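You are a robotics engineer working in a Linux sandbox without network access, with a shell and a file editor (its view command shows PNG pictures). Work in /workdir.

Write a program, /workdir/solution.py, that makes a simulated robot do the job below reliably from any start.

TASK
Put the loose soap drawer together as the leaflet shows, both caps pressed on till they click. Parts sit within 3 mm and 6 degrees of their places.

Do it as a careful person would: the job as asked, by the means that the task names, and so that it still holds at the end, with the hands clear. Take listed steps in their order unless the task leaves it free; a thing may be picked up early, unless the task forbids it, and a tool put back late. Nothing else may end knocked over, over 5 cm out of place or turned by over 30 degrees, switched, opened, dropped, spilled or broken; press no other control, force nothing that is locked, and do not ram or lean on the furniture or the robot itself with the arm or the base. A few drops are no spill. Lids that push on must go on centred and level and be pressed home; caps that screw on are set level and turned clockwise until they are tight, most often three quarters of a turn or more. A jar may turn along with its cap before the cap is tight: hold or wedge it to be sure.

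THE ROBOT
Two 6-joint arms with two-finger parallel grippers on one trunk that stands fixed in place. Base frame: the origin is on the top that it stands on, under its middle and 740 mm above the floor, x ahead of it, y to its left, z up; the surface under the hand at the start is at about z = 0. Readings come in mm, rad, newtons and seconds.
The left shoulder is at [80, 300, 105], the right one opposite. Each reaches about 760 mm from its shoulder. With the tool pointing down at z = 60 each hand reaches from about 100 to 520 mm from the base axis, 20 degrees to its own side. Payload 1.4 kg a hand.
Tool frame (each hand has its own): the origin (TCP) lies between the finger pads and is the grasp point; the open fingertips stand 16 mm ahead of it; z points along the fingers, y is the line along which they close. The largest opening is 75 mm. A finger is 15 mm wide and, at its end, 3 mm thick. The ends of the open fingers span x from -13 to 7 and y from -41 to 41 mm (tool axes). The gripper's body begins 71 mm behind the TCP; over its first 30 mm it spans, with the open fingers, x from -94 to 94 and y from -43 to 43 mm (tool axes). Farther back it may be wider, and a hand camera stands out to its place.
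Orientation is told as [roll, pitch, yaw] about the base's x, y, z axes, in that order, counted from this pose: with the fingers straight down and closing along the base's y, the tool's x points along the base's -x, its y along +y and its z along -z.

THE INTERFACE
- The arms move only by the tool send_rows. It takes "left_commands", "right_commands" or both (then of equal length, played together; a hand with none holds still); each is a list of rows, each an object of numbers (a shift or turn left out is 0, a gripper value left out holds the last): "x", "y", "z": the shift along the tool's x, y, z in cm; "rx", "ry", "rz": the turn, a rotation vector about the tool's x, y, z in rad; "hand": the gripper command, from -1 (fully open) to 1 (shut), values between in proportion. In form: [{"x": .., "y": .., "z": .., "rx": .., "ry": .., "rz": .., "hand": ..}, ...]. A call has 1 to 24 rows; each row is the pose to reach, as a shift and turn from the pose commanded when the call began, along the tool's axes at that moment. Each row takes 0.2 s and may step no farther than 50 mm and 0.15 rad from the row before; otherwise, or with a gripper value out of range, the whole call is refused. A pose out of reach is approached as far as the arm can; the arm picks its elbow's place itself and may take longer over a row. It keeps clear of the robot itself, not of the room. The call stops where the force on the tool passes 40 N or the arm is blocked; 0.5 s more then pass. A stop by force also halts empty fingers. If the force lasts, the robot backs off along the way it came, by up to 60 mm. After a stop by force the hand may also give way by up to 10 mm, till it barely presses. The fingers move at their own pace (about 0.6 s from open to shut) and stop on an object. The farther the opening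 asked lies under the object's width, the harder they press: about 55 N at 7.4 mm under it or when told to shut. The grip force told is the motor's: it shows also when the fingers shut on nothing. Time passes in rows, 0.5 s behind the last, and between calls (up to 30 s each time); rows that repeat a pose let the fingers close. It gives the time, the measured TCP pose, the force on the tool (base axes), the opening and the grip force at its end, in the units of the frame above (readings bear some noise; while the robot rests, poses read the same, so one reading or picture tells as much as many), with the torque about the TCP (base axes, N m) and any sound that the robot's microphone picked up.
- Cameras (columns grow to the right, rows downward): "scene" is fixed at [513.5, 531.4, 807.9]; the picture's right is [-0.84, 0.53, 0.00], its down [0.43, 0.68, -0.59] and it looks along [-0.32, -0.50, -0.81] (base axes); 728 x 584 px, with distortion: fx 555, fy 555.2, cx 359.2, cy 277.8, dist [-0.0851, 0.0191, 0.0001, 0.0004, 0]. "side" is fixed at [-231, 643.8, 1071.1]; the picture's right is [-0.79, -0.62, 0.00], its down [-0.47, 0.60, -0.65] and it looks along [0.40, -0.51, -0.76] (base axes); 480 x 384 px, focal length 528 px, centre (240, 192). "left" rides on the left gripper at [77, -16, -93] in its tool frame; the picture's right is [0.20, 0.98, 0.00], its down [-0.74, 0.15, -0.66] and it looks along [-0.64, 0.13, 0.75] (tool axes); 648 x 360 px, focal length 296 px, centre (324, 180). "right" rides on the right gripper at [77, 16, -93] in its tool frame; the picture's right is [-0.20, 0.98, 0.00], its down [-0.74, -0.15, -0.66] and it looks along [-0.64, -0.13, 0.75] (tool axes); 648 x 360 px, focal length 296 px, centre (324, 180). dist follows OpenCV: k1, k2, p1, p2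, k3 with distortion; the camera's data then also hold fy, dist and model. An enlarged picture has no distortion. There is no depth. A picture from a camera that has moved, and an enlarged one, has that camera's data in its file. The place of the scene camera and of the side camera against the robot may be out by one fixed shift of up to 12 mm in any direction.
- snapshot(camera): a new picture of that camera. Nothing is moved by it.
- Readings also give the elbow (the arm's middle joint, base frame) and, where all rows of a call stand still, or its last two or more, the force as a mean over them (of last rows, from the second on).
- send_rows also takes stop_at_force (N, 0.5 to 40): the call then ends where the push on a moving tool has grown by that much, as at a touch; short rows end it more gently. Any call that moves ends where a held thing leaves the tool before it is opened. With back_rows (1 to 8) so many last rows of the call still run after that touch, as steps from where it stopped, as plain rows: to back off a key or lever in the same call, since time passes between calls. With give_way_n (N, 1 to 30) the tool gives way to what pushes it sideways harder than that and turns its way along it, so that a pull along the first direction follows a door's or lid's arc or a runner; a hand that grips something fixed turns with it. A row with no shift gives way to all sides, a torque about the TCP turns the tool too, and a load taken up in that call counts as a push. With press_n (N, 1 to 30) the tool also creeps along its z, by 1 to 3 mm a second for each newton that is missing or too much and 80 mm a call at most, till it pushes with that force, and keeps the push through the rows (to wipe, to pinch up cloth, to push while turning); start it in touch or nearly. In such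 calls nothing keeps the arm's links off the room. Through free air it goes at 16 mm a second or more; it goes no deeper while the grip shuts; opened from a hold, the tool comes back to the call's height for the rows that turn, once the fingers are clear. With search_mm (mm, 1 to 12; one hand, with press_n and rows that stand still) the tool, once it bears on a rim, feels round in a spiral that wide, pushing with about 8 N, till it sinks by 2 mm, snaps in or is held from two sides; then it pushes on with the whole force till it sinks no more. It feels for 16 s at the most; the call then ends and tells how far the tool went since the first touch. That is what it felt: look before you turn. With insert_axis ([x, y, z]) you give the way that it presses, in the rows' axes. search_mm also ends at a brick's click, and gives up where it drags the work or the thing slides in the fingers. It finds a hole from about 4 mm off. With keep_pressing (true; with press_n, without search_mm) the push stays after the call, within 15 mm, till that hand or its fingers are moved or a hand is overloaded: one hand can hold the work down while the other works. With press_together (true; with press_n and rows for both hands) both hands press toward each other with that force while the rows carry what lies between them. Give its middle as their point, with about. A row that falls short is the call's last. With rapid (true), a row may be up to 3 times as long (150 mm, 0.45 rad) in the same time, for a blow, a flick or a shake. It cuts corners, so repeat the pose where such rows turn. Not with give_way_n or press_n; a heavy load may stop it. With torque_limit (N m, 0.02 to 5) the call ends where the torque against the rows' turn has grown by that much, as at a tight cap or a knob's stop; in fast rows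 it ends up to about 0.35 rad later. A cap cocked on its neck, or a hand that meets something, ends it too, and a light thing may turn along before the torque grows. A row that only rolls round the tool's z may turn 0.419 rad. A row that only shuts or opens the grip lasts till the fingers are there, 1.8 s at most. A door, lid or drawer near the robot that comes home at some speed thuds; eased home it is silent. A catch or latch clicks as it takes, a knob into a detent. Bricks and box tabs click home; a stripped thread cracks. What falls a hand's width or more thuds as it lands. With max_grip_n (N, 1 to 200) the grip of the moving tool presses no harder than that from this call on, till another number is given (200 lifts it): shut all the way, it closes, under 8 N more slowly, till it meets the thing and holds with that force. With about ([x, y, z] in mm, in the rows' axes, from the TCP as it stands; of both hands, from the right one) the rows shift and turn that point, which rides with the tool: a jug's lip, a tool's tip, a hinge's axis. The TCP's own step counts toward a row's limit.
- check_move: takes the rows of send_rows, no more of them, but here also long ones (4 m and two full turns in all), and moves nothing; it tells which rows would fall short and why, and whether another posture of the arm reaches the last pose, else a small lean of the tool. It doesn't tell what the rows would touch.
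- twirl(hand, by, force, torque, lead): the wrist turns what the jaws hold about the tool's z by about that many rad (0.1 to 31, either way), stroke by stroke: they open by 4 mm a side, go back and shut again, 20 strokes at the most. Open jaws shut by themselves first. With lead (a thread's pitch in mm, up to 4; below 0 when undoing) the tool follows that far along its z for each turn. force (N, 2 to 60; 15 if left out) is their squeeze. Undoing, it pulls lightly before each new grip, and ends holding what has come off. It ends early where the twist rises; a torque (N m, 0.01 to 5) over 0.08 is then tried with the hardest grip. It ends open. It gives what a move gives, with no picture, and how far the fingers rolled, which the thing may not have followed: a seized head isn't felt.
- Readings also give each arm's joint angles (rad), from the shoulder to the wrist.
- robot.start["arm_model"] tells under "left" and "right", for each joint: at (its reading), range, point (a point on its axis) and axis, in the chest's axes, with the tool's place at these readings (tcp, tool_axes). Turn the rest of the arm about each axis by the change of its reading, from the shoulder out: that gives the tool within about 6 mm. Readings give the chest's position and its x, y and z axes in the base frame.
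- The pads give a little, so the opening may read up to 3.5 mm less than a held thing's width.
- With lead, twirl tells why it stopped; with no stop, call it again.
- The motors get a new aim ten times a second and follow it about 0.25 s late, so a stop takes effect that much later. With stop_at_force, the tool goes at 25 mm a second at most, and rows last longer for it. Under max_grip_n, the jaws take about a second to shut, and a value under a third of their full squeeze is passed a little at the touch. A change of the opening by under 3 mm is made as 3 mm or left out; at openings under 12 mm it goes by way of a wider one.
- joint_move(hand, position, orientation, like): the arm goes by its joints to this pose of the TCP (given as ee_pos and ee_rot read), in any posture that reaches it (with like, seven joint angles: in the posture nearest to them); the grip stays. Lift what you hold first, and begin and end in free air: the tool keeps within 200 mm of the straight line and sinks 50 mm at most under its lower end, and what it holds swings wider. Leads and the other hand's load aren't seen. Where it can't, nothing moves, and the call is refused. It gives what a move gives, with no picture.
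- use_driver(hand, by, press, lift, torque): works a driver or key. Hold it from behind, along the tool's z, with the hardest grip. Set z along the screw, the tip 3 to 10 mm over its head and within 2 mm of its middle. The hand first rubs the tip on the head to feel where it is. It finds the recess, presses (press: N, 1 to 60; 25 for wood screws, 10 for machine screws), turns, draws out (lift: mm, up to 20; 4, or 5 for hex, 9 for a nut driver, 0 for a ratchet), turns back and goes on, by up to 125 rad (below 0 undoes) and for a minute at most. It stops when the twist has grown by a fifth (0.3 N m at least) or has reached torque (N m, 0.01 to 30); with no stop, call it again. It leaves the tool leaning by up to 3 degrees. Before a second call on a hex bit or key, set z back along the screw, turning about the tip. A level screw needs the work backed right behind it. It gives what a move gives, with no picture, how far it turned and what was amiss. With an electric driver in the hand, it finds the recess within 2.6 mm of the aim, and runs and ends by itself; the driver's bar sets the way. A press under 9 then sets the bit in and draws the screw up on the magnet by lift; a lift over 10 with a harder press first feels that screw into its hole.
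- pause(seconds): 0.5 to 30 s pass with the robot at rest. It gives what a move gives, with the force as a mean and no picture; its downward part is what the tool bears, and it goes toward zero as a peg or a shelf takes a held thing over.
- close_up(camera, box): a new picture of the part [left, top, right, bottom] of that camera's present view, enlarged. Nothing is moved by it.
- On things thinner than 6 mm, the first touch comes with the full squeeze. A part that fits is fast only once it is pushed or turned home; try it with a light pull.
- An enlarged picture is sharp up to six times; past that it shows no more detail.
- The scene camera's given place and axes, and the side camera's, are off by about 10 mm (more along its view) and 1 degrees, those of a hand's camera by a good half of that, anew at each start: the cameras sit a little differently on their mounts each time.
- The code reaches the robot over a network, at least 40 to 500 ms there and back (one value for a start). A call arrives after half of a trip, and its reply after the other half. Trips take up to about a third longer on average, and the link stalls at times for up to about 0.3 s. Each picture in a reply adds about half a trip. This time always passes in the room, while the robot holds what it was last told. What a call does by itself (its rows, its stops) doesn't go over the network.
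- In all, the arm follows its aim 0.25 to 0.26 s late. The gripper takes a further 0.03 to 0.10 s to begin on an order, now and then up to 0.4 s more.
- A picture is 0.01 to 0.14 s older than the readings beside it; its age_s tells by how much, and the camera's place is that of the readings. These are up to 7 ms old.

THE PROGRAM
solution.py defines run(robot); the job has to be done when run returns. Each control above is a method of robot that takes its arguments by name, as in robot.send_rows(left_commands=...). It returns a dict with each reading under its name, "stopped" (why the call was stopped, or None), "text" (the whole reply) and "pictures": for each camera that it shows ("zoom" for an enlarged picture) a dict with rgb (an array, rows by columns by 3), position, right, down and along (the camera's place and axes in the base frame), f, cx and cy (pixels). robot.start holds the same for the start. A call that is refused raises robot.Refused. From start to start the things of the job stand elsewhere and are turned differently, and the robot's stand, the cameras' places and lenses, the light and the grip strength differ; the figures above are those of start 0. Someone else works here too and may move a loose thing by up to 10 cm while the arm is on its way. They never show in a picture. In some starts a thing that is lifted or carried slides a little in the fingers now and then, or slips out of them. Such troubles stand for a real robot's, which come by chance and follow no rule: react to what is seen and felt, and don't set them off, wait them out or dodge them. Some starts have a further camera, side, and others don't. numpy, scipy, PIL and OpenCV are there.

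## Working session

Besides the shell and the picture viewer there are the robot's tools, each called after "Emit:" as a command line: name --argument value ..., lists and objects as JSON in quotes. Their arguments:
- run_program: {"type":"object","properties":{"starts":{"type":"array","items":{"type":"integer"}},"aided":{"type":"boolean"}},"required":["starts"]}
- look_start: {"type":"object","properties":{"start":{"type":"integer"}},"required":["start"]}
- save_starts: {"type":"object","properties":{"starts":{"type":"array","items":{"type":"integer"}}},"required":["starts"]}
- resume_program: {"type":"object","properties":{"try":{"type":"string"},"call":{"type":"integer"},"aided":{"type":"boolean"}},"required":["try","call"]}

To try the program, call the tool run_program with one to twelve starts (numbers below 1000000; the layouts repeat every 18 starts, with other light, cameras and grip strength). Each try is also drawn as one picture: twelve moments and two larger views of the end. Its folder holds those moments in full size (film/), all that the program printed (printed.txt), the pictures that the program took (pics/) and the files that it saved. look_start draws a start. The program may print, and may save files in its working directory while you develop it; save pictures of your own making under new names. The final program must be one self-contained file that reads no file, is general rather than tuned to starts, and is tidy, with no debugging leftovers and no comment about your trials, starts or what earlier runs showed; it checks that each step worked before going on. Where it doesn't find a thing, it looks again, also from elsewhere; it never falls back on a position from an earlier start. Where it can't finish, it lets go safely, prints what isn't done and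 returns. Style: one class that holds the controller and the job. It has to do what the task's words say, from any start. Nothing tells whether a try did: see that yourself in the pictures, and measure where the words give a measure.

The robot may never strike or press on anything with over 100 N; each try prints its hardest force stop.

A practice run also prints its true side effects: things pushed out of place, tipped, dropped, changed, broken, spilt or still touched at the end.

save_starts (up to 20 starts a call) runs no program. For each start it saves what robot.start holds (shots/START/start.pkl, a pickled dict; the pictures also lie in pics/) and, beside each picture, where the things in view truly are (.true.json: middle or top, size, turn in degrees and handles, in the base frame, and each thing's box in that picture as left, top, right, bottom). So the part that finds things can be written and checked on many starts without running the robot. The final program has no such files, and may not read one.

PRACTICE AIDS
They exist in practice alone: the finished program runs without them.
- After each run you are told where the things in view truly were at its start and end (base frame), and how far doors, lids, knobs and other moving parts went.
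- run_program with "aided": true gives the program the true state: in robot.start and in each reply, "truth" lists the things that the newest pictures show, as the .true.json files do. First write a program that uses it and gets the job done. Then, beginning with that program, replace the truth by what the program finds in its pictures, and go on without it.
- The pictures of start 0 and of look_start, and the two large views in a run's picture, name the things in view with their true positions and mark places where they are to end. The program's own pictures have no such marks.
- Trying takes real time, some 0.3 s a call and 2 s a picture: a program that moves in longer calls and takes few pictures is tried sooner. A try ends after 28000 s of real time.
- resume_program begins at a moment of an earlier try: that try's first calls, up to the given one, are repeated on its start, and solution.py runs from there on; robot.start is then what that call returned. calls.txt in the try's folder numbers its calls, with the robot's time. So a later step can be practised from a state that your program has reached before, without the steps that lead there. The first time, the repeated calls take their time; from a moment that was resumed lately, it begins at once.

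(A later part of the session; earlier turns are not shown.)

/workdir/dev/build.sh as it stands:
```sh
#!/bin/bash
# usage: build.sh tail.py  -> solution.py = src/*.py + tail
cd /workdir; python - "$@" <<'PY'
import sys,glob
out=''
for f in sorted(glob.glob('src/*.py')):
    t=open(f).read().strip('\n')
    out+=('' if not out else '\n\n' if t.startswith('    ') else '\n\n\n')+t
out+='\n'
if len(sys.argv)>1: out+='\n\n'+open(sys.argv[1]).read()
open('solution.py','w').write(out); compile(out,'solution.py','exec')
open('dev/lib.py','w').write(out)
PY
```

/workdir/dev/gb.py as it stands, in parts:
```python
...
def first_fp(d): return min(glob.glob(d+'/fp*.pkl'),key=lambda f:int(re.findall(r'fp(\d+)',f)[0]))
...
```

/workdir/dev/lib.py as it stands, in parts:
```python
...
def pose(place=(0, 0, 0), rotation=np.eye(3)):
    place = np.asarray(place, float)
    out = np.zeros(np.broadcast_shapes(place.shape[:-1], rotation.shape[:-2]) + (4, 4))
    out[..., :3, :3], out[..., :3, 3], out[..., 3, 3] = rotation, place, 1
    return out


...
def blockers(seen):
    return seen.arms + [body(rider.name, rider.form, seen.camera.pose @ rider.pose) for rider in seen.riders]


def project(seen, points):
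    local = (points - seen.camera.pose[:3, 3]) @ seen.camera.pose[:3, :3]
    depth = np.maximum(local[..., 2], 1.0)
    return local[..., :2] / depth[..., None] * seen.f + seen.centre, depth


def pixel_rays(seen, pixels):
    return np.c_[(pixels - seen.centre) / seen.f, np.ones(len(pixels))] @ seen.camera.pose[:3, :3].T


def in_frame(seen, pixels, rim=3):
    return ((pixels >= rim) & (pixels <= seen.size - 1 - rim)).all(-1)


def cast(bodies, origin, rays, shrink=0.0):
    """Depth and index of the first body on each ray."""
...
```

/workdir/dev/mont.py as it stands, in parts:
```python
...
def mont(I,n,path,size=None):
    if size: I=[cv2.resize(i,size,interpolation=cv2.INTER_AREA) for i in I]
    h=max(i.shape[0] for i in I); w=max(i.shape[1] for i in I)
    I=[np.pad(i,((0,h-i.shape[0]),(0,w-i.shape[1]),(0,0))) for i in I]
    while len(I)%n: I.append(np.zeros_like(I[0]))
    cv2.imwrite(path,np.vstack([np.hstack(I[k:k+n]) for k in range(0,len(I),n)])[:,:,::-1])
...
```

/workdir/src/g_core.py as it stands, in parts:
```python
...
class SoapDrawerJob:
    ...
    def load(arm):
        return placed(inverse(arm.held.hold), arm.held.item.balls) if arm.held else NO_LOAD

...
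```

```bash
cd /workdir && cp -r src dev/src_026 && cat dev/ed.py dev/pn.py dev/pe.py dev/w.py dev/fp.py dev/ld.py dev/tail_log.py; ls runs/026_start235 | head -100
```

```text
def sub(f,*pairs):
    s=open(f).read()
    for a,b in zip(pairs[::2],pairs[1::2]):
        assert a in s,(f,a)
        s=s.replace(a,b)
    open(f,'w').write(s)
def cut(f,a,b,new):
    s=open(f).read(); i=s.index(a); j=s.index(b,i) if b else len(s); open(f,'w').write(s[:i]+new+s[j:])
from gb import *
import json,os
def truth(layout,name):
    out={}
    for f in glob.glob(f'/workdir/shots/{layout}/pics/*.true.json'):
        d=json.load(open(f))
        for t in (d if isinstance(d,list) else d['things']): out[t['name']]=t
    dr=out['soap drawer']; F=pose(np.array(dr['centre'])-[0,0,30],turn(np.radians(dr['yaw']+90)*EZ))
    t=out[name]; return apply(inverse(F),np.array(t['centre'])[None])[0],t['tilt'],t['yaw']-dr['yaw']
def prepared(d):
    views,world=load(first_fp(d)); c=d+'/others.pk'
    if os.path.exists(c):
        for n,F in pickle.load(open(c,'rb')).items(): world[n]=body(n,SHAPES[n],F)
        return views,world
    job=SoapDrawerJob.__new__(SoapDrawerJob); job.parts=kit_parts()[:-1]; job.seated=set(); job.world=world
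    def la(*a): raise Setback('x')
    job.look_about=la
    try: job.find_parts(views)
    except Setback: pass
    pickle.dump({i.name:world[i.name].pose for i in job.parts if i.name in world},open(c,'wb'))
    return views,world
if __name__=='__main__':
    item=kit_parts()[-1]
    for d in sys.argv[2:]:
        views,world=prepared(d); lay=int(d.split('start')[1])%18
        c,tilt,yaw=truth(lay,'drawer front panel'); s=f'{d[-12:]} L{lay:2d} tilt{tilt:3d}'
        for rep in range(int(sys.argv[1])):
            t=time.time(); known=list(world.values())
            fr=locate(views,item.form,known)
            th=identify(item,views,known,fr) if len(fr) or getattr(lib,'RACKED',0) else None
            if th is None: s+=' | NONE'; continue
            F=inverse(world['drawer'].pose)@th.pose
            s+=f" | {np.linalg.norm(apply(F,item.form.middle[None])[0]-c):4.0f}mm t{np.degrees(np.arccos(F[2,2])):3.0f} {th.score:.2f}/{th.count} l{th.lead:.0f}"
        print(s,f'{time.time()-t:.0f}s',flush=True)
from pn import *
I=[]
for d in sys.argv[1:]:
    views,world=prepared(d); known=list(world.values())
    c,_,_=truth(int(d.split('start')[1])%18,'drawer front panel'); c=apply(world['drawer'].pose,c[None])
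    vs=[v for v in views if in_frame(v,project(v,c)[0],30)[0] and project(v,c)[1][0]>30]
    for v in vs[1:4]:
        ch=evidence(v,'white',known); a=cv2.resize(np.clip(v.rgb,0,255).astype(np.uint8),(324,180)); b=cv2.resize((np.clip(ch.value+0.4,0,1)*255).astype(np.uint8),(324,180))
        I+=[a,np.dstack([b]*3)]
mont(I,'/tmp/e.jpg',6)
from ld import *
def job_from(f):
    d=pickle.load(open(f,'rb')); job=SoapDrawerJob.__new__(SoapDrawerJob); vars(job).update(d); job.parts=kit_parts()
    for p,s in zip(job.parts,d['items']): vars(p).update(s)
    for a in job.arms:
        if a.held: a.held.item=next(p for p in job.parts if p.name==a.held.item.name)
    for arm, other in (job.arms, job.arms[::-1]): arm.neighbour = [body('berth', BERTH, other.base), *arm_bodies(other, PARKED, WIDEST)]
    return job
if __name__=='__main__':
    job=job_from(sys.argv[1])
    for n,t in job.world.items(): print(n,SoapDrawerJob.middle(t).round(),D(job.world,t.pose),round(float(getattr(t,'score',0)),2))
from gb import *
for d in sys.argv[1:]:
    views,world=load(first_fp(d)); t=time.time()
    job=SoapDrawerJob.__new__(SoapDrawerJob); job.parts=kit_parts(); job.seated=set(); job.world=world
    def la(*a): raise Setback(str([i.name for i in job.missing()])+str(a[1:]))
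    job.look_about=la
    try: job.find_parts(views); e=''
    except Setback as x: e=x
    w=min((pickle.load(open(f,'rb')) for f in glob.glob(d+'/[cb][kw]*.pkl')),key=lambda x:x['calls'])['world']
    print(d[-3:],' '.join(f"{n[:4]} {job.world[n].score:.2f}/{np.linalg.norm(job.middle(job.world[n])-job.middle(w[n])) if n in w else -1:.0f}" for n in [i.name for i in job.parts] if n in job.world),e,f'{time.time()-t:.0f}s',flush=True)
import sys,pickle,glob,time; sys.path.insert(0,'/workdir/dev')
from lib import *
import lib, __main__; sys.modules["solution"]=lib
np.set_printoptions(precision=2,suppress=True,linewidth=220)
def load(f):
    x=pickle.load(open(f,'rb'))
    def up(x):
        if isinstance(x,list): [up(y) for y in x]
        elif isinstance(x,Record) and hasattr(x,'rgb'): x.rgb=x.rgb.astype(np.float32)
    up(x); return x
def draw(seen,things,scene,w=648):
    im=np.clip(seen.rgb,0,255).astype(np.uint8).copy()
    for t in things:
        l=outline(seen,t,scene,pitch=6,most=1500)
        if len(l.index)<3: continue
        for p in l.pixel:
            q=np.round(p).astype(int); im[q[1],q[0]:q[0]+2]=(255,255,0) if t is things[0] else (255,0,0)
    return cv2.resize(im,(w,int(w*im.shape[0]/im.shape[1])))
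def mont(I,name,c=2):
    h=max(i.shape[0] for i in I); I=[np.pad(i,((0,h-i.shape[0]),(0,0),(0,0))) for i in I]
    while len(I)%c: I.append(0*I[0])
    cv2.imwrite(name,np.vstack([np.hstack(I[k:k+c]) for k in range(0,len(I),c)])[:,:,::-1],[cv2.IMWRITE_JPEG_QUALITY,88])
def D(world,F):
    F=inverse(world['drawer'].pose)@F; return f"{F[:3,3].round(1)}{np.degrees(turn_vector(F)).round(1)}"
import pickle, time, os, traceback
np.set_printoptions(precision=2,suppress=True,linewidth=200)
LOG=Record(depth=0,n=0,job=None,save=True)
def _draw(seen,things,scene):
    im=np.clip(seen.rgb,0,255).astype(np.uint8).copy()
    for t in things:
        l=outline(seen,t,scene,pitch=6,most=1500)
        if len(l.index)<3: continue
        for p in l.pixel:
            q=np.round(p).astype(int); im[q[1],q[0]:q[0]+2]=(255,255,0) if t is things[0] else (255,0,0)
    return cv2.resize(im,(648,int(648*im.shape[0]/im.shape[1])))
def _mont(I,name):
    if not I: return
    h=max(i.shape[0] for i in I); I=[np.pad(i,((0,h-i.shape[0]),(0,0),(0,0))) for i in I]
    while len(I)%2: I.append(0*I[0])
    cv2.imwrite(name,np.vstack([np.hstack(I[k:k+2]) for k in range(0,len(I),2)])[:,:,::-1],[cv2.IMWRITE_JPEG_QUALITY,88])
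_print=print; _out=open('log.txt','w')
def P(*a): _print(f"{LOG.job.reply['clock']:6.1f}#{LOG.calls}"+' '*LOG.depth,*a,flush=True,file=_out)
def print(*a):
    P('SETBACK' if isinstance(a[0],Exception) else 'PRINT',*a); _print(f"{LOG.job.reply['clock']:.0f}",str(a[0])[:70]) if LOG.said<8 else 0; LOG.said+=1
LOG.said=0
def dump(name,*things):
    def pack(x):
        if isinstance(x,list): return [pack(y) for y in x]
        if isinstance(x,Record) and hasattr(x,'rgb'): return Record(**{**vars(x),'rgb':x.rgb.astype(np.float16)})
        return x
    pickle.dump(pack(list(things)),open(name+'.pkl','wb'))
def D(job,F):
    F=inverse(job.world['drawer'].pose)@F; return f"{F[:3,3].round(1)}{np.degrees(turn_vector(F)).round(1)}"
def wrap(name,before=None,after=None):
    f=getattr(SoapDrawerJob,name)
    def g(self,*a,**k):
        if before: before(self,*a,**k)
        LOG.depth+=1
        try: r=f(self,*a,**k)
        except Setback as e:
            LOG.depth-=1
            if name=='measure': _m(self,None,*a,**k)
            raise
        LOG.depth-=1
        if after: after(self,r,*a,**k)
        return r
    setattr(SoapDrawerJob,name,g)
def _m(job,r,item,views,doubt,marks,hide=0):
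    t=job.world[item.name]; LOG.n+=1
    P(f'm{LOG.n}',''.join(getattr(v.camera,'name','fr')[:2]+' ' for v in views),f'{t.score:.2f}/{t.count}','moved',r and round(r,1),D(job,t.pose),[round(float(getattr(v.camera,"score",0)),2) for v in views])
    if r is None or r>5: dump(f'm{LOG.n}',item.name,views,doubt,marks,job.world)
    if LOG.save: _mont([_draw(v,[t]+marks,job.scene()) for v in views],f'm{LOG.n}.jpg')
wrap('measure',None,_m)
wrap('best_way',None,lambda j,r,item,*a: P('way',item.name,r.arm.hand,r.step.__name__,f'{r.cost:.1f}',r.details[1] if len(r.details)==2 else ''))
wrap('take',lambda j,arm,item,grip,w,t=None: P('take',arm.hand,item.name,grip[:3,3].round(),grip[:3,2],w,'' if t is None else ('TIGHT',t[:3,3].round(),t[:3,2])),lambda j,r,arm,*a: P('got',arm.width))
for _n in ('insert','set_down','hand_over','lower','push','let_go','press','get_clear','drag','work_free','put_aside','check_all'):
    wrap(_n,(lambda n: lambda j,*a,**k: P(n))(_n)); getattr(SoapDrawerJob,_n).__name__=_n
wrap('inspect',None,lambda j,r,item: P('inspected',item.name,D(j,j.world[item.name].pose),round(j.world[item.name].score,2),np.round(j.world[item.name].lead)))
wrap('forget',lambda j,item: P('forget',item.name))
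wrap('look_about',lambda j,v,l,lap: P('look_about',[i.name for i in j.missing()]))
def _g(j,r,arm,goal,*a,**k):
    s=step_to(j.tool(arm),goal)
    if LOG.glides or r: P('glide',arm.hand[0],s[:3].round(1),np.degrees(s[3:]).round(1),'F',np.array(j.reply[arm.hand+'_contact_force']),D(j,j.world[arm.held.item.name].pose) if arm.held else '',k or '',(j.reply['stopped'] or '')[:70])
wrap('glide',None,_g)
_ident=identify
def identify(item,views,known,frames):
    r=_ident(item,views,known,frames)
    if len(views)<7 and LOG.save:
        LOG.n+=1; P(f'i{LOG.n}',item.name,f'{r.score:.2f}/{r.count} lead {r.lead:.0f}'); _mont([_draw(v,[r],known+[r]) for v in views],f'm{LOG.n}.jpg')
        if r.score<0.8: dump(f'i{LOG.n}',item.name,views,known,frames)
    return r
class Counted:
    def __init__(s,r): s.r=r; s.start=r.start; s.Refused=r.Refused; LOG.calls=0; s.keys=set(r.start)
    def __getattr__(s,n):
        f=getattr(s.r,n)
        def g(**k):
            out=f(**k); LOG.calls+=1
            new=[l for l in out['text'].splitlines() if not l.startswith(('clock','left','right','chest','stopped','truth','picture','zoom')) and l.strip() and l not in s.keys]
            s.keys|={l for l in new if l.startswith('stops')}
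            if new and n=='send_rows': P('TEXT',new[:3])
            return out
        return g
def checkpoint(job,name):
    d={k:v for k,v in vars(job).items() if k not in('robot','reply','parts','pictures')}
    d['items']=[{k:getattr(p,k) for k in('setbacks','last','clicked','presses')} for p in job.parts]; d['calls']=LOG.calls
    pickle.dump(d,open(name+'.pkl','wb'))
wrap('advance',lambda j,item,due: checkpoint(j,f'ck{LOG.calls}'))
_tg=tight_grip
def tight_grip(arm,item,frame,shifts,obstacles):
    r=_tg(arm,item,frame,shifts,obstacles); P('tight',arm.hand,len(shifts),len(obstacles),round(r.margin,1),r.shift.round(),r.width); return r
wrap('survey',None,lambda j,r: P('surveyed',[(i.name[:6],round(float(j.world[i.name].score),2)) for i in j.parts if i.name in j.world]))
LOG.glides=True
wrap('sits',None,lambda j,r,item: r and P('SITS',item.name,D(j,j.world[item.name].pose)))
_travel=SoapDrawerJob.travel
def travel(self,arm,goal,*a,**k):
    try: return _travel(self,arm,goal,*a,**k)
    except Setback as e: P('travel',arm.hand,e,goal,arm.joints,[l for l in self.reply['text'].splitlines() if not l.startswith(('clock','left_','right_','chest'))]); raise
SoapDrawerJob.travel=travel
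wrap('glance',None,lambda j,r,arm: P('glance',arm.hand[0],f'{r.camera.score:.2f}/{r.camera.count}',np.round(step_to(tool_at(arm,arm.joints),j.tool(arm))[:3],1)))
wrap('misfit',None,lambda j,r,item: r[1]<20 and P('misfit',item.name,np.round(r,1)))
wrap('find_parts',lambda j,views: dump(f'fp{LOG.calls}',views,j.world))
wrap('check_all',None,lambda j,r: P('checked',[i.name for i in j.parts if i.name not in j.seated]))
def resume(robot,f):
    import sys; sys.modules.setdefault('solution',sys.modules.get(__name__))
    d=pickle.load(open(f,'rb')); LOG.job=job=SoapDrawerJob.__new__(SoapDrawerJob); vars(job).update(d); job.parts=kit_parts()
    job.robot=Counted(robot); job.pictures={n:robot.snapshot(camera=n)['pictures'][n] for n in job.gains}
    for p,s in zip(job.parts,d['items']): vars(p).update(s)
    for a in job.arms:
        if a.held: a.held.item=next(p for p in job.parts if p.name==a.held.item.name)
    for arm, other in (job.arms, job.arms[::-1]): arm.neighbour = [body('berth', BERTH, other.base), *arm_bodies(other, PARKED, WIDEST)]
    job.note(robot.start); return job
def begin(robot):
    LOG.job=job=SoapDrawerJob(Counted(robot)); return job
calls.txt
ck107.pkl
ck135.pkl
ck142.pkl
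ck151.pkl
ck174.pkl
ck180.pkl
ck190.pkl
ck218.pkl
ck225.pkl
ck235.pkl
ck247.pkl
ck268.pkl
ck275.pkl
ck284.pkl
ck310.pkl
ck316.pkl
ck327.pkl
ck348.pkl
ck355.pkl
ck365.pkl
ck387.pkl
ck396.pkl
ck400.pkl
ck409.pkl
ck414.pkl
ck428.pkl
ck432.pkl
ck438.pkl
ck442.pkl
ck445.pkl
ck451.pkl
ck456.pkl
ck462.pkl
ck467.pkl
ck473.pkl
ck48.pkl
ck481.pkl
ck493.pkl
ck50.pkl
ck505.pkl
ck510.pkl
ck519.pkl
ck522.pkl
ck531.pkl
ck532.pkl
ck536.pkl
ck548.pkl
ck551.pkl
ck563.pkl
ck567.pkl
ck57.pkl
ck574.pkl
ck66.pkl
ck90.pkl
ck97.pkl
film
film.png
fp21.pkl
fp432.pkl
fp445.pkl
fp467.pkl
fp50.pkl
fp510.pkl
fp522.pkl
fp536.pkl
fp551.pkl
fp567.pkl
i1.pkl
i100.pkl
i101.pkl
i102.pkl
i103.pkl
i104.pkl
i105.pkl
i106.pkl
i107.pkl
i108.pkl
i109.pkl
i110.pkl
i111.pkl
i34.pkl
i52.pkl
i53.pkl
i54.pkl
i55.pkl
i57.pkl
i58.pkl
i59.pkl
i61.pkl
i62.pkl
i63.pkl
i64.pkl
i65.pkl
i67.pkl
i68.pkl
i69.pkl
i70.pkl
i71.pkl
i73.pkl
```

```bash
cd /workdir && cat src/b_shapes.py && cat src/c_vision.py
```

```text
# ---------------------------------------------------------------- the kit
# Millimetres. The drawer's frame has its origin under the drawer's middle, x toward its back and z up.
# Each part's frame has its origin at its foot and lies parallel to the drawer's when the part is seated.

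def pair(x0, x1, y0, y1, z0, z1, bevel=0.3, x=None, y=None):
    """Two boxes, mirrored about the given x or y and counted from there."""
    if x is not None:
        return [box(x + side * x0, x + side * x1, y0, y1, z0, z1, bevel) for side in (1, -1)]
    return [box(x0, x1, y + side * y0, y + side * y1, z0, z1, bevel) for side in (1, -1)]


def tray(length, width, wall, foot, floor, top):
    return [*pair(-length, length, width - wall, width, foot, top, y=0),
            *pair(length - wall, length, wall - width, width - wall, foot, top, x=0),
            box(wall - length, length - wall, wall - width, width - wall, foot, floor)]


def plate(length, width):
    """A divider's wall with the lead-in at its foot."""
    return [hull([(x * (length - cut), y * (width - cut), z)
                  for x in (1, -1) for y in (1, -1) for z, cut in ((0, 1.4), (1.5, 0), (55, 0))])]


def bored(radius, height, bore, ends, groove=None):
    marks = [ring_edge(0, 0, height * (up > 0), bore, up, flat=True) for up in ends]
    return [rod(0, 0, radius, 0, height)], marks + ([ring_edge(0, 0, groove, radius)] if groove else [])


def kit_shapes():
    flange = hull([(x, y, z) for y in (-82, 82) for x, z in
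                   ((-95, 0), (-92, 0), (-92, 57.8), (-93.5, 60), (-94.5, 60), (-95, 57.8))])
    drawer = [flange, box(92, 95, -75, 75, 0, 60), *pair(-92, 92, 72, 75, 0, 60, y=0), box(-92, 92, -72, 72, 0, 4),
              *pair(-92, -87, 2.25, 5.35, 4, 52.3, 0.1, y=-12), *pair(87, 92, 2.25, 5.35, 4, 52.3, 0.1, y=-12),
              *pair(2.25, 5.35, -72, -67, 4, 52.3, 0.1, x=-22), *pair(2.25, 5.35, 67, 72, 4, 52.3, 0.1, x=50),
              rod(-30, 32, 4, 4, 50, 1.5), rod(75, 32, 8, 4, 38, 0.6), rod(75, 32, 4, 38, 47, 1.5)]
    clips = [*pair(-62, -38, 75.3, 87.7, 0, 10, 2, y=0), *pair(58, 82, 75.3, 87.7, 0, 10, 2, y=0),
             box(95.5, 107.7, -30, 30, 0, 10, 2), *pair(-26, 14, 2.3, 8.6, 0, 12, 1, y=145),
             *pair(2.3, 8.6, 230, 270, 0, 12, 1, x=50), *pair(2.3, 8.6, 230, 270, 0, 12, 1, x=-30),
             *pair(7.5, 13.6, -270, -170, 0, 12, 1, x=90)]
    long, short, gate = plate(91.6, 2), plate(2, 28.6), plate(2, 40.5)
    ribs = pair(2.2, 5.4, 2, 7, 2.7, 48, 0.1, x=50) + pair(2.2, 5.4, -7, -2, 2.7, 48, 0.1, x=-22)
    cup = tray(53.2, 26.2, 3, 1.4, 4.3, 40) + [box(-22, -16, -14, 14, 4.3, 54, 1), rod(25, 0, 8, 4.3, 12, 0.6),
                                               rod(25, 0, 5, 12, 36, 1.5)]
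    panel = [box(-14, 0, -88, 88, 0, 70, 2.5), box(0, 2.8, -70, 70, 60, 63),
             *pair(0, 3.8, 82.6, 88, 5.5, 56.3, y=0), *pair(3.8, 7, 77, 88, 5.5, 56.3, y=0)]
    sieve = [box(-28.7, 28.7, -26.3, 26.3, 1, 5.2, 0.5), rod(0, 0, 6, 5.2, 52)]
    sheet = hull([(x, y, z) for y in (-210, 210) for x, z in ((-96, 1), (-94, 0), (41, 264), (39, 265))])
    prop = hull([(x, y, z) for y in (-200, 200) for x, z in ((-93, 0), (96, 0), (39, 255))])
    return {"table": shape("wood", [box(-100, 800, -700, 700, -40, 0)]),
            "mast": shape("black", [rod(0, 0, 50, 0, 110), rod(0, 0, 24, 110, 900)]),
            "leaflet": shape("white", [sheet], plain=[prop], bulk=[prop]),
            "drawer": shape("white", drawer),
            "board": shape("grey", [box(-145, 125, -330, 330, -12, 0, 1.5)]),
            "clips": shape("black", clips),
            "long divider": shape("purple", long + ribs, bulk=long),
            "liquid gate": shape("blue", gate),
            "short divider": shape("purple", short),
            "softener cup": shape("pink", cup, plain=[box(-52, 52, -25, 25, 0, 1.4)],
                                  bulk=[box(-53.2, 53.2, -26.2, 26.2, 0, 40)]),
            "siphon cap": shape("blue", *bored(9.5, 42, 5.5, [-1], 26)),
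            "prewash sieve": shape("teal", sieve, plain=[box(-27.7, 27.7, -25.3, 25.3, 0, 1)], bulk=sieve),
            "release catch": shape("green", *bored(9, 20, 4.5, [-1], 10)),
            "level float": shape("red", *bored(12, 22.2, 5.4, [-1, 1])),
            "front panel": shape("white", panel, bulk=panel[:1])}


SHAPES = kit_shapes()
# ---------------------------------------------------------------- pictures

# For each colour: its hue in degrees, its full saturation, and how much a miss in hue counts.
HUES = {"purple": (-93, 0.44, 1.1), "blue": (-143, 0.62, 1.4), "pink": (-17, 0.36, 1.6), "teal": (178, 0.62, 1.1),
        "red": (0, 0.79, 1.6), "green": (113, 0.47, 0.6), "wood": (30, 0.40, 1.6)}
LIGHT, SHADE = 0.03, 0.25       # what an edge of the wrong colours counts for in plain light, and elsewhere


def likeness(rgb, colour):
    """From 0 to 1: how well pixels match a colour."""
    red, green, blue = rgb[..., 0], rgb[..., 1], rgb[..., 2]
    bright = np.maximum(np.maximum(red, green), blue)
    if colour == "black":
        return np.clip(1.4 - bright / 100, 0, 1)
    u, v = (red - (green + blue) / 2) / (bright + 12), 0.866 * (green - blue) / (bright + 12)
    if colour == "grey":
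        return 1 - likeness(rgb, "wood")
    if colour == "white":
        return np.clip(bright / 200, 0, 1.2) * np.clip(1.5 - 3.5 * np.hypot(u, v), 0, 1)
    hue, saturation, strictness = HUES[colour]
    cos, sin = float(np.cos(np.radians(hue))), float(np.sin(np.radians(hue)))
    match = (u * cos + v * sin - strictness * np.abs(v * cos - u * sin)) / saturation
    return np.clip(2.2 * match - (0.75 if colour == "blue" else 0.4), 0, 1)


def body(name, form, frame, doubt=None):
    """A shape or camera at a pose. With a doubt (a covariance), a fit may move it.
    Its benefit is what an edge counts for although the colours do not match."""
    return Record(name=name, form=form, pose=frame, doubt=doubt, benefit=LIGHT)


def unspun(doubt, item, frame):
    """The doubt about a part's pose, without the spin of a round one about its own axis."""
    keep = np.eye(6)
    keep[3:, 3:] -= 0.999 * np.outer(frame[:3, 2], frame[:3, 2]) * item.round
    return keep @ doubt @ keep


def pinched(doubt, tool):
    """The doubt about a held part's pose: it slides and turns between the pads, but hardly across them."""
    across, keep = np.outer(tool[:3, 1], tool[:3, 1]), np.eye(6)
    keep[:3, :3] -= 0.5 * across
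    keep[3:, 3:] = 0.4 * np.eye(3) + 0.6 * across
    return keep @ doubt @ keep


def camera_pose(picture):
    axes = np.c_[picture["right"], picture["down"], picture["along"]]
    u, _, v = np.linalg.svd(axes)
    return pose(picture["position"], u @ v)


def view(picture, gains, camera, arms=(), riders=()):
    """A picture, with the bodies of the arms as they stood; riders are given in the camera's frame."""
    rgb = cv2.GaussianBlur(np.asarray(picture["rgb"], np.float32), (0, 0), 0.7) * gains
    return Record(rgb=rgb, camera=camera, f=picture["f"], size=np.array(rgb.shape[1::-1]),
                  centre=np.array([picture["cx"], picture["cy"]]) - 0.5, arms=list(arms), riders=list(riders))


def blockers(seen):
    return seen.arms + [body(rider.name, rider.form, seen.camera.pose @ rider.pose) for rider in seen.riders]


def project(seen, points):
    local = (points - seen.camera.pose[:3, 3]) @ seen.camera.pose[:3, :3]
    depth = np.maximum(local[..., 2], 1.0)
    return local[..., :2] / depth[..., None] * seen.f + seen.centre, depth


def pixel_rays(seen, pixels):
    return np.c_[(pixels - seen.centre) / seen.f, np.ones(len(pixels))] @ seen.camera.pose[:3, :3].T


def in_frame(seen, pixels, rim=3):
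    return ((pixels >= rim) & (pixels <= seen.size - 1 - rim)).all(-1)


def cast(bodies, origin, rays, shrink=0.0):
    """Depth and index of the first body on each ray."""
    depth, which = np.full(len(rays), np.inf), np.full(len(rays), -1)
    ways = unit(rays)
    for index, thing in enumerate(bodies):
        axes = thing.pose[:3, :3]
        middle = axes @ thing.form.middle + thing.pose[:3, 3] - origin
        reach = middle @ middle - thing.form.radius ** 2
        near = np.flatnonzero(ways @ middle > (np.sqrt(reach) if reach > 0 else -np.inf))
        if len(near):
            hit = ray_depths(thing.form.solids, (origin - thing.pose[:3, 3]) @ axes, rays[near] @ axes, shrink)
            closer = hit < depth[near]
            depth[near[closer]], which[near[closer]] = hit[closer], index
    return depth, which


def outline(seen, thing, scene, pitch=9.0, most=450):
    """Samples of the thing's edges that the view shows, with their places and normals in the picture."""
    form, axes, eye = thing.form, thing.pose[:3, :3], seen.camera.pose[:3, 3]
    pixel, depth = project(seen, apply(thing.pose, form.edges[:, :3]))
    index = np.flatnonzero((depth > 25) & in_frame(seen, pixel, -60))
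    share = 1.5 * seen.f / depth[index] / pitch
    share *= np.clip(60 / (form.radius * seen.f / depth[index]), 1, 3)
    share *= min(1.0, 2 * most / max(np.minimum(share, 1).sum(), 1))
    index = index[form.lot[index] < share]
    if len(index) < 3:
        return Record(index=index)
    point, tangent, side1, side2 = np.split(form.edges[index, :12], 4, axis=1)
    bevel = form.edges[index, 12:]
    sight = unit((eye - thing.pose[:3, 3]) @ axes - point)
    facing1, facing2 = (side1 * sight).sum(1), (side2 * sight).sum(1)
    flank, both = ~side1.any(1), side1 + side2
    out = unit(np.cross(tangent, sight))
    out *= np.where((out * both).sum(1, keepdims=True) < 0, -1, 1)
    rim = flank | ((facing1 * facing2 < 0) & ~form.hollow[index])
    point = point + bevel * (np.where(rim[:, None], out, unit(both)) - both)
    out[flank] *= np.sign(bevel[flank])
    world = apply(thing.pose, point)
    pixel, depth = project(seen, world)
    along = project(seen, world + 0.1 * tangent @ axes.T)[0] - pixel
    normal = unit(along)[:, ::-1] * [1, -1]
    normal *= np.sign(((project(seen, world + 0.1 * out @ axes.T)[0] - pixel) * normal).sum(1, keepdims=True) + 1e-12)
    keep = (rim | (np.minimum(facing1, facing2) > np.where(form.mark[index], 0.2, 0.06))) & in_frame(seen, pixel)
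    keep &= np.linalg.norm(along, axis=1) > 0.02 * seen.f / depth
    keep, scene = np.flatnonzero(keep), scene + blockers(seen)
    keep = keep[cast(scene, eye, pixel_rays(seen, pixel[keep]), 0.12)[0] > depth[keep] - 1.0]
    beyond = cast(scene, eye, pixel_rays(seen, pixel[keep] + 3 * normal[keep]))[1]
    alike = np.array([other.form.colour == form.colour for other in scene] + [False])
    return Record(seen=seen, thing=thing, index=index[keep], point=point[keep], pixel=pixel[keep],
                  normal=normal[keep], depth=depth[keep], rim=rim[keep], free=rim[keep] & ~alike[beyond],
                  soft=np.where(rim[keep], 0.0, 0.4 * np.abs(bevel[keep, 0])))


def profiles(line, reach):
    """Edge strength across each sample, from -reach to reach pixels."""
    steps = np.arange(-reach - 3, reach + 4, dtype=np.float32)
    across = (line.pixel[:, None] + steps[:, None] * line.normal[:, None]).astype(np.float32)
    tangent = (line.normal[:, None, ::-1] * [1, -1]).astype(np.float32)
    rgb = sum(cv2.remap(line.seen.rgb, across + k * tangent, None, cv2.INTER_LINEAR, borderMode=cv2.BORDER_REPLICATE)
              for k in (-2.0, 0.0, 2.0)) / 3
    change = np.linalg.norm(rgb[:, 4:-2] - rgb[:, 2:-4], axis=2)
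    strength = change ** 2 / (change ** 2 + 9.0 ** 2)
    like = likeness(rgb, line.thing.form.colour)
    inside, outside = like[:, :-6], like[:, 6:]
    if line.thing.form.colour in HUES:
        gate = np.where(line.free[:, None], np.clip(2 * (inside - outside), line.thing.benefit, 1),
                        np.clip(np.minimum(inside, outside), line.thing.benefit, 0.6))
    else:
        gate = np.where(line.free[:, None], np.clip(0.45 + 3.5 * (inside - outside), 0.15, 1), 0.6)
    return change, strength * gate


def find_peaks(line, reach, count=4):
    """Adds the likeliest edge crossings of each sample to the outline."""
    change, score = profiles(line, reach)
    before, here, after = change[:, :-2], change[:, 1:-1], change[:, 2:]
    score = score[:, 1:-1] * ((here > before) & (here >= after))
    steps = np.arange(1 - reach, reach)
    best = np.argsort(-score * np.exp(-0.7 * (steps / reach) ** 2), axis=1)[:, :count]
    exact = steps + np.clip((before - after) / np.minimum(2 * (before + after - 2 * here), -1e-6), -0.5, 0.5)
    line.offsets = np.take_along_axis(exact, best, 1)
    line.weights = np.take_along_axis(score, best, 1)


def sensitivity(line):
    """The samples' offsets along their normals, and how these change with a step of thing and camera."""
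    seen = line.seen
    world = apply(line.thing.pose, line.point)
    pixel, depth = project(seen, world)
    lean = ((pixel - seen.centre) * line.normal).sum(1)
    rate = np.c_[line.normal * seen.f, -lean] / depth[:, None] @ seen.camera.pose[:3, :3].T
    rates = [(mover, sign * np.c_[rate, np.cross(world - mover.pose[:3, 3], rate)])
             for mover, sign in ((line.thing, 1), (seen.camera, -1)) if mover.doubt is not None]
    return ((pixel - line.pixel) * line.normal).sum(1), rates


def match(line, offset, blur):
    """Each sample's distance to its edge in the picture, and how sure that match is."""
    miss = line.offsets - offset[:, None]
    weight = line.weights * np.exp(-0.5 * (miss / blur[:, None]) ** 2)
    total = weight.sum(1)
    return (weight * miss).sum(1) / (total + 1e-9), total / (total + 0.2)


def noise(line):
    return np.hypot(0.6, (0.12 + line.soft) * line.seen.f / line.depth)


def fit(views, things, scene, rounds=3):
    """Moves the doubtful things and cameras until the things' edges lie on those in the views.

    Each mover gets its remaining covariance as .left, each thing and camera its share of matched
    samples as .score and their number as .count."""
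    movers = list({id(m): m for m in [v.camera for v in views] + things if m.doubt is not None}.values())
    slots = {id(m): slice(6 * i, 6 * i + 6) for i, m in enumerate(movers)}
    priors = [(m.pose.copy(), np.linalg.inv(m.doubt)) for m in movers]
    for mover in movers:
        mover.left = mover.doubt
    lines = []
    for lap in range(rounds if movers else 0):
        lines = [outline(seen, thing, scene) for seen in views for thing in things
                 if thing.doubt is not None or seen.camera.doubt is not None]
        lines = [line for line in lines if len(line.index) > 2]
        for line in lines:
            line.floor = noise(line)
            line.blur = np.sqrt(sum(((rate @ (4 * m.left * (lap > 0) + m.doubt * 0.08 ** lap)) * rate).sum(1)
                                    for m, rate in sensitivity(line)[1]))
            find_peaks(line, int(np.clip(2.2 * np.percentile(line.blur, 80) + 3, 4, 60)))
        for sweep in range(7):
            normal, pull = np.zeros((6 * len(movers),) * 2), np.zeros(6 * len(movers))
            for mover, (start, firm) in zip(movers, priors):
                normal[slots[id(mover)], slots[id(mover)]] = firm
                pull[slots[id(mover)]] = firm @ step_to(mover.pose, start)
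            for line in lines:
                offset, rates = sensitivity(line)
                blur = np.hypot(1.5 * line.floor, line.blur * 0.72 ** sweep)
                miss, sure = match(line, offset, blur)
                weight = 0.25 * sure / (line.floor ** 2 + 0.1 * blur ** 2)
                for mover, rate in rates:
                    pull[slots[id(mover)]] += rate.T @ (weight * miss)
                    for other, other_rate in rates:
                        normal[slots[id(mover)], slots[id(other)]] += rate.T @ (weight[:, None] * other_rate)
            covariance = np.linalg.inv(normal)
            step = covariance @ pull
            for mover in movers:
                mover.pose = nudged(mover.pose, step[slots[id(mover)]])
                mover.left = covariance[slots[id(mover)], slots[id(mover)]]
    for item in things + [seen.camera for seen in views]:
        found = [agreement(line) for line in lines if line.thing is item or line.seen.camera is item]
        item.count = sum(len(f) for f in found)
        item.score = sum(f.sum() for f in found) / max(item.count, 1)
    return lines


def agreement(line):
    return match(line, sensitivity(line)[0], 1.5 * noise(line))[1] * 1.25


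def search(views, mover, things, scene):
    """Tries steps of the mover all over its doubt and takes the one that puts most samples on edges."""
    lines = [outline(seen, thing, scene, most=200) for seen in views for thing in things
             if mover is thing or mover is seen.camera]
    lines, root = [line for line in lines if len(line.index) > 2], np.linalg.cholesky(mover.doubt)
    if not lines:
        return
    for line in lines:
        line.rate = next(rate for owner, rate in sensitivity(line)[1] if owner is mover) @ root
        line.span = np.linalg.norm(line.rate, axis=1).mean()
        line.reach = int(min(3 * line.span, 120)) + 3
        line.table = profiles(line, line.reach)[1].astype(np.float32)
    rates = np.vstack([line.rate / line.span for line in lines])
    _, gain, axes = np.linalg.svd(rates / np.sqrt(len(rates)), full_matrices=False)
    steps = CHANCE.normal(size=(7000, 6)) * 1.2
    for width in (0.2, 0.14, 0.1, 0.06, 0.03):
        total = -0.004 * len(rates) * (steps ** 2).sum(1)
        for line in lines:
            size = 2 * int(width * line.span / 2 + 0.5) + 1
            table = cv2.blur(cv2.dilate(line.table, np.ones((1, size))), (size, 1))
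            at = np.clip(steps @ line.rate.T + line.reach + 0.5, 0, 2 * line.reach).astype(int)
            total += table.ravel()[at + np.arange(len(table)) * table.shape[1]].sum(1)
        best = steps[np.argsort(-total)[:40]]
        scatter = CHANCE.normal(size=(40, 40, 6)) * np.minimum(0.4 * width / gain, 0.5) @ axes
        steps = np.vstack([best, (best[:, None] + scatter).reshape(-1, 6)])
    mover.pose = nudged(mover.pose, root @ best[0])
```

```bash
cd /workdir && dev/build.sh && cd dev && python pn.py 3 ../runs/026_start235 && python pe.py ../runs/026_start235; head -30 ../runs/026_start235/log.txt | cut -c1-220
```

```text
026_start235 L 1 tilt  8 |  212mm t177 0.46/397 l5 |  218mm t178 0.44/233 l2 |  210mm t149 0.44/240 l2 2s
  45.0#21   look_about ['front panel']
  69.9#23    glance r 0.46/40 [-0.  0.  0.]
  74.7#25    glance r 0.79/22 [-0.  0.  0.]
  74.7#25   look_about ['front panel']
  85.7#28    glance l 0.83/358 [ 0.  -0.4  1. ]
  90.8#30    glance l 0.87/372 [-0.5 -0.6  0.2]
  90.8#30   look_about ['front panel']
  97.0#32    glance l 0.86/586 [-0.2 -0.1  0.3]
 101.3#34    glance l 0.93/114 [ 0.3 -1.   1.7]
 101.3#34   look_about ['front panel']
 113.5#37    glance r 0.76/123 [0.3 2.2 0.6]
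 117.9#39    glance r 0.42/8 [0. 0. 0.]
 117.9#39   look_about ['front panel']
 125.4#40   look_about ['front panel']
 133.3#42    glance l 0.88/406 [-0.2 -0.1  0.2]
 133.3#42   look_about ['front panel']
 146.6#45    glance r 0.00/0 [-0.  0.  0.]
 150.4#47    glance r 0.00/0 [-0.  0.  0.]
 150.4#47   look_about ['front panel']
 160.2#48  SETBACK not found: front panel
 160.2#48  get_clear
 160.2#48 surveyed [('long d', 0.8), ('liquid', 0.58), ('short ', 0.69), ('soften', 0.83), ('siphon', 0.76), ('prewas', 0.7), ('releas', 0.75), ('level ', 0.83)]
 160.2#50   i1 front panel 0.61/181 lead 5
 166.0#52   glance l 0.86/381 [-0.2 -0.3  0.6]
 175.3#56   glance l 0.93/211 [-0.2 -0.2  0.7]
 175.3#57   i2 long divider 0.87/362 lead 56
 175.3#57  inspected long divider [ -9.9 145.2   0.2][ 0.  -0.1 -0.1] 0.87 56.0
 175.3#57  way long divider left insert 0.7 0.0
 175.3#57  take left long divider [-5.  0. 53.] [ 0.17  0.   -0.98] 4 
 181.4#59   glance l 0.85/377 [-0.1 -0.4  0.8]
```

View /tmp/e.jpg

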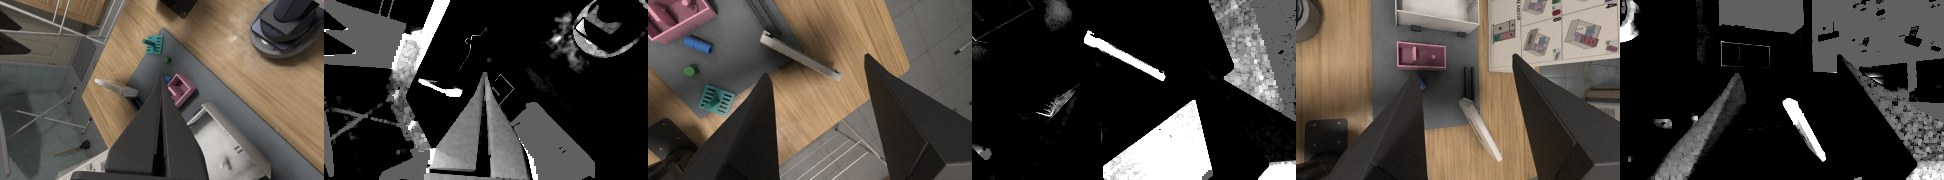

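```bash
cd /workdir/dev && cat > top.py <<'E'
from gb import *
I=[]
for d in sys.argv[1:]:
    views,world=load(first_fp(d))
    xs,ys=np.meshgrid(np.arange(900,-200,-4.),np.arange(800,-800,-4.),indexing='ij')
    P=np.stack([xs,ys,0*xs],-1); acc=[]
    for v in views:
        px,dep=project(v,P); ok=in_frame(v,px)&(dep>30)
        hit=cast(blockers(v),v.camera.pose[:3,3],pixel_rays(v,px.reshape(-1,2)))[0].reshape(ok.shape)
        ok&=hit>dep
        im=cv2.remap(v.rgb,px.astype(np.float32),None,cv2.INTER_LINEAR); im[~ok]=np.nan; acc.append(im)
    im=np.nan_to_num(np.nanmedian(acc,0)).clip(0,255).astype(np.uint8)
    for y in range(-600,601,200): im[::3,(800-y)//4]=(255,0,0)
    for x in range(0,801,200): im[(900-x)//4,::3]=(255,0,0)
    I.append(im)
mont(I,'/tmp/e.jpg',4)
E
python -W ignore top.py ../runs/026_start* ../runs/025_start23[12]
```

```text
(no output)
```

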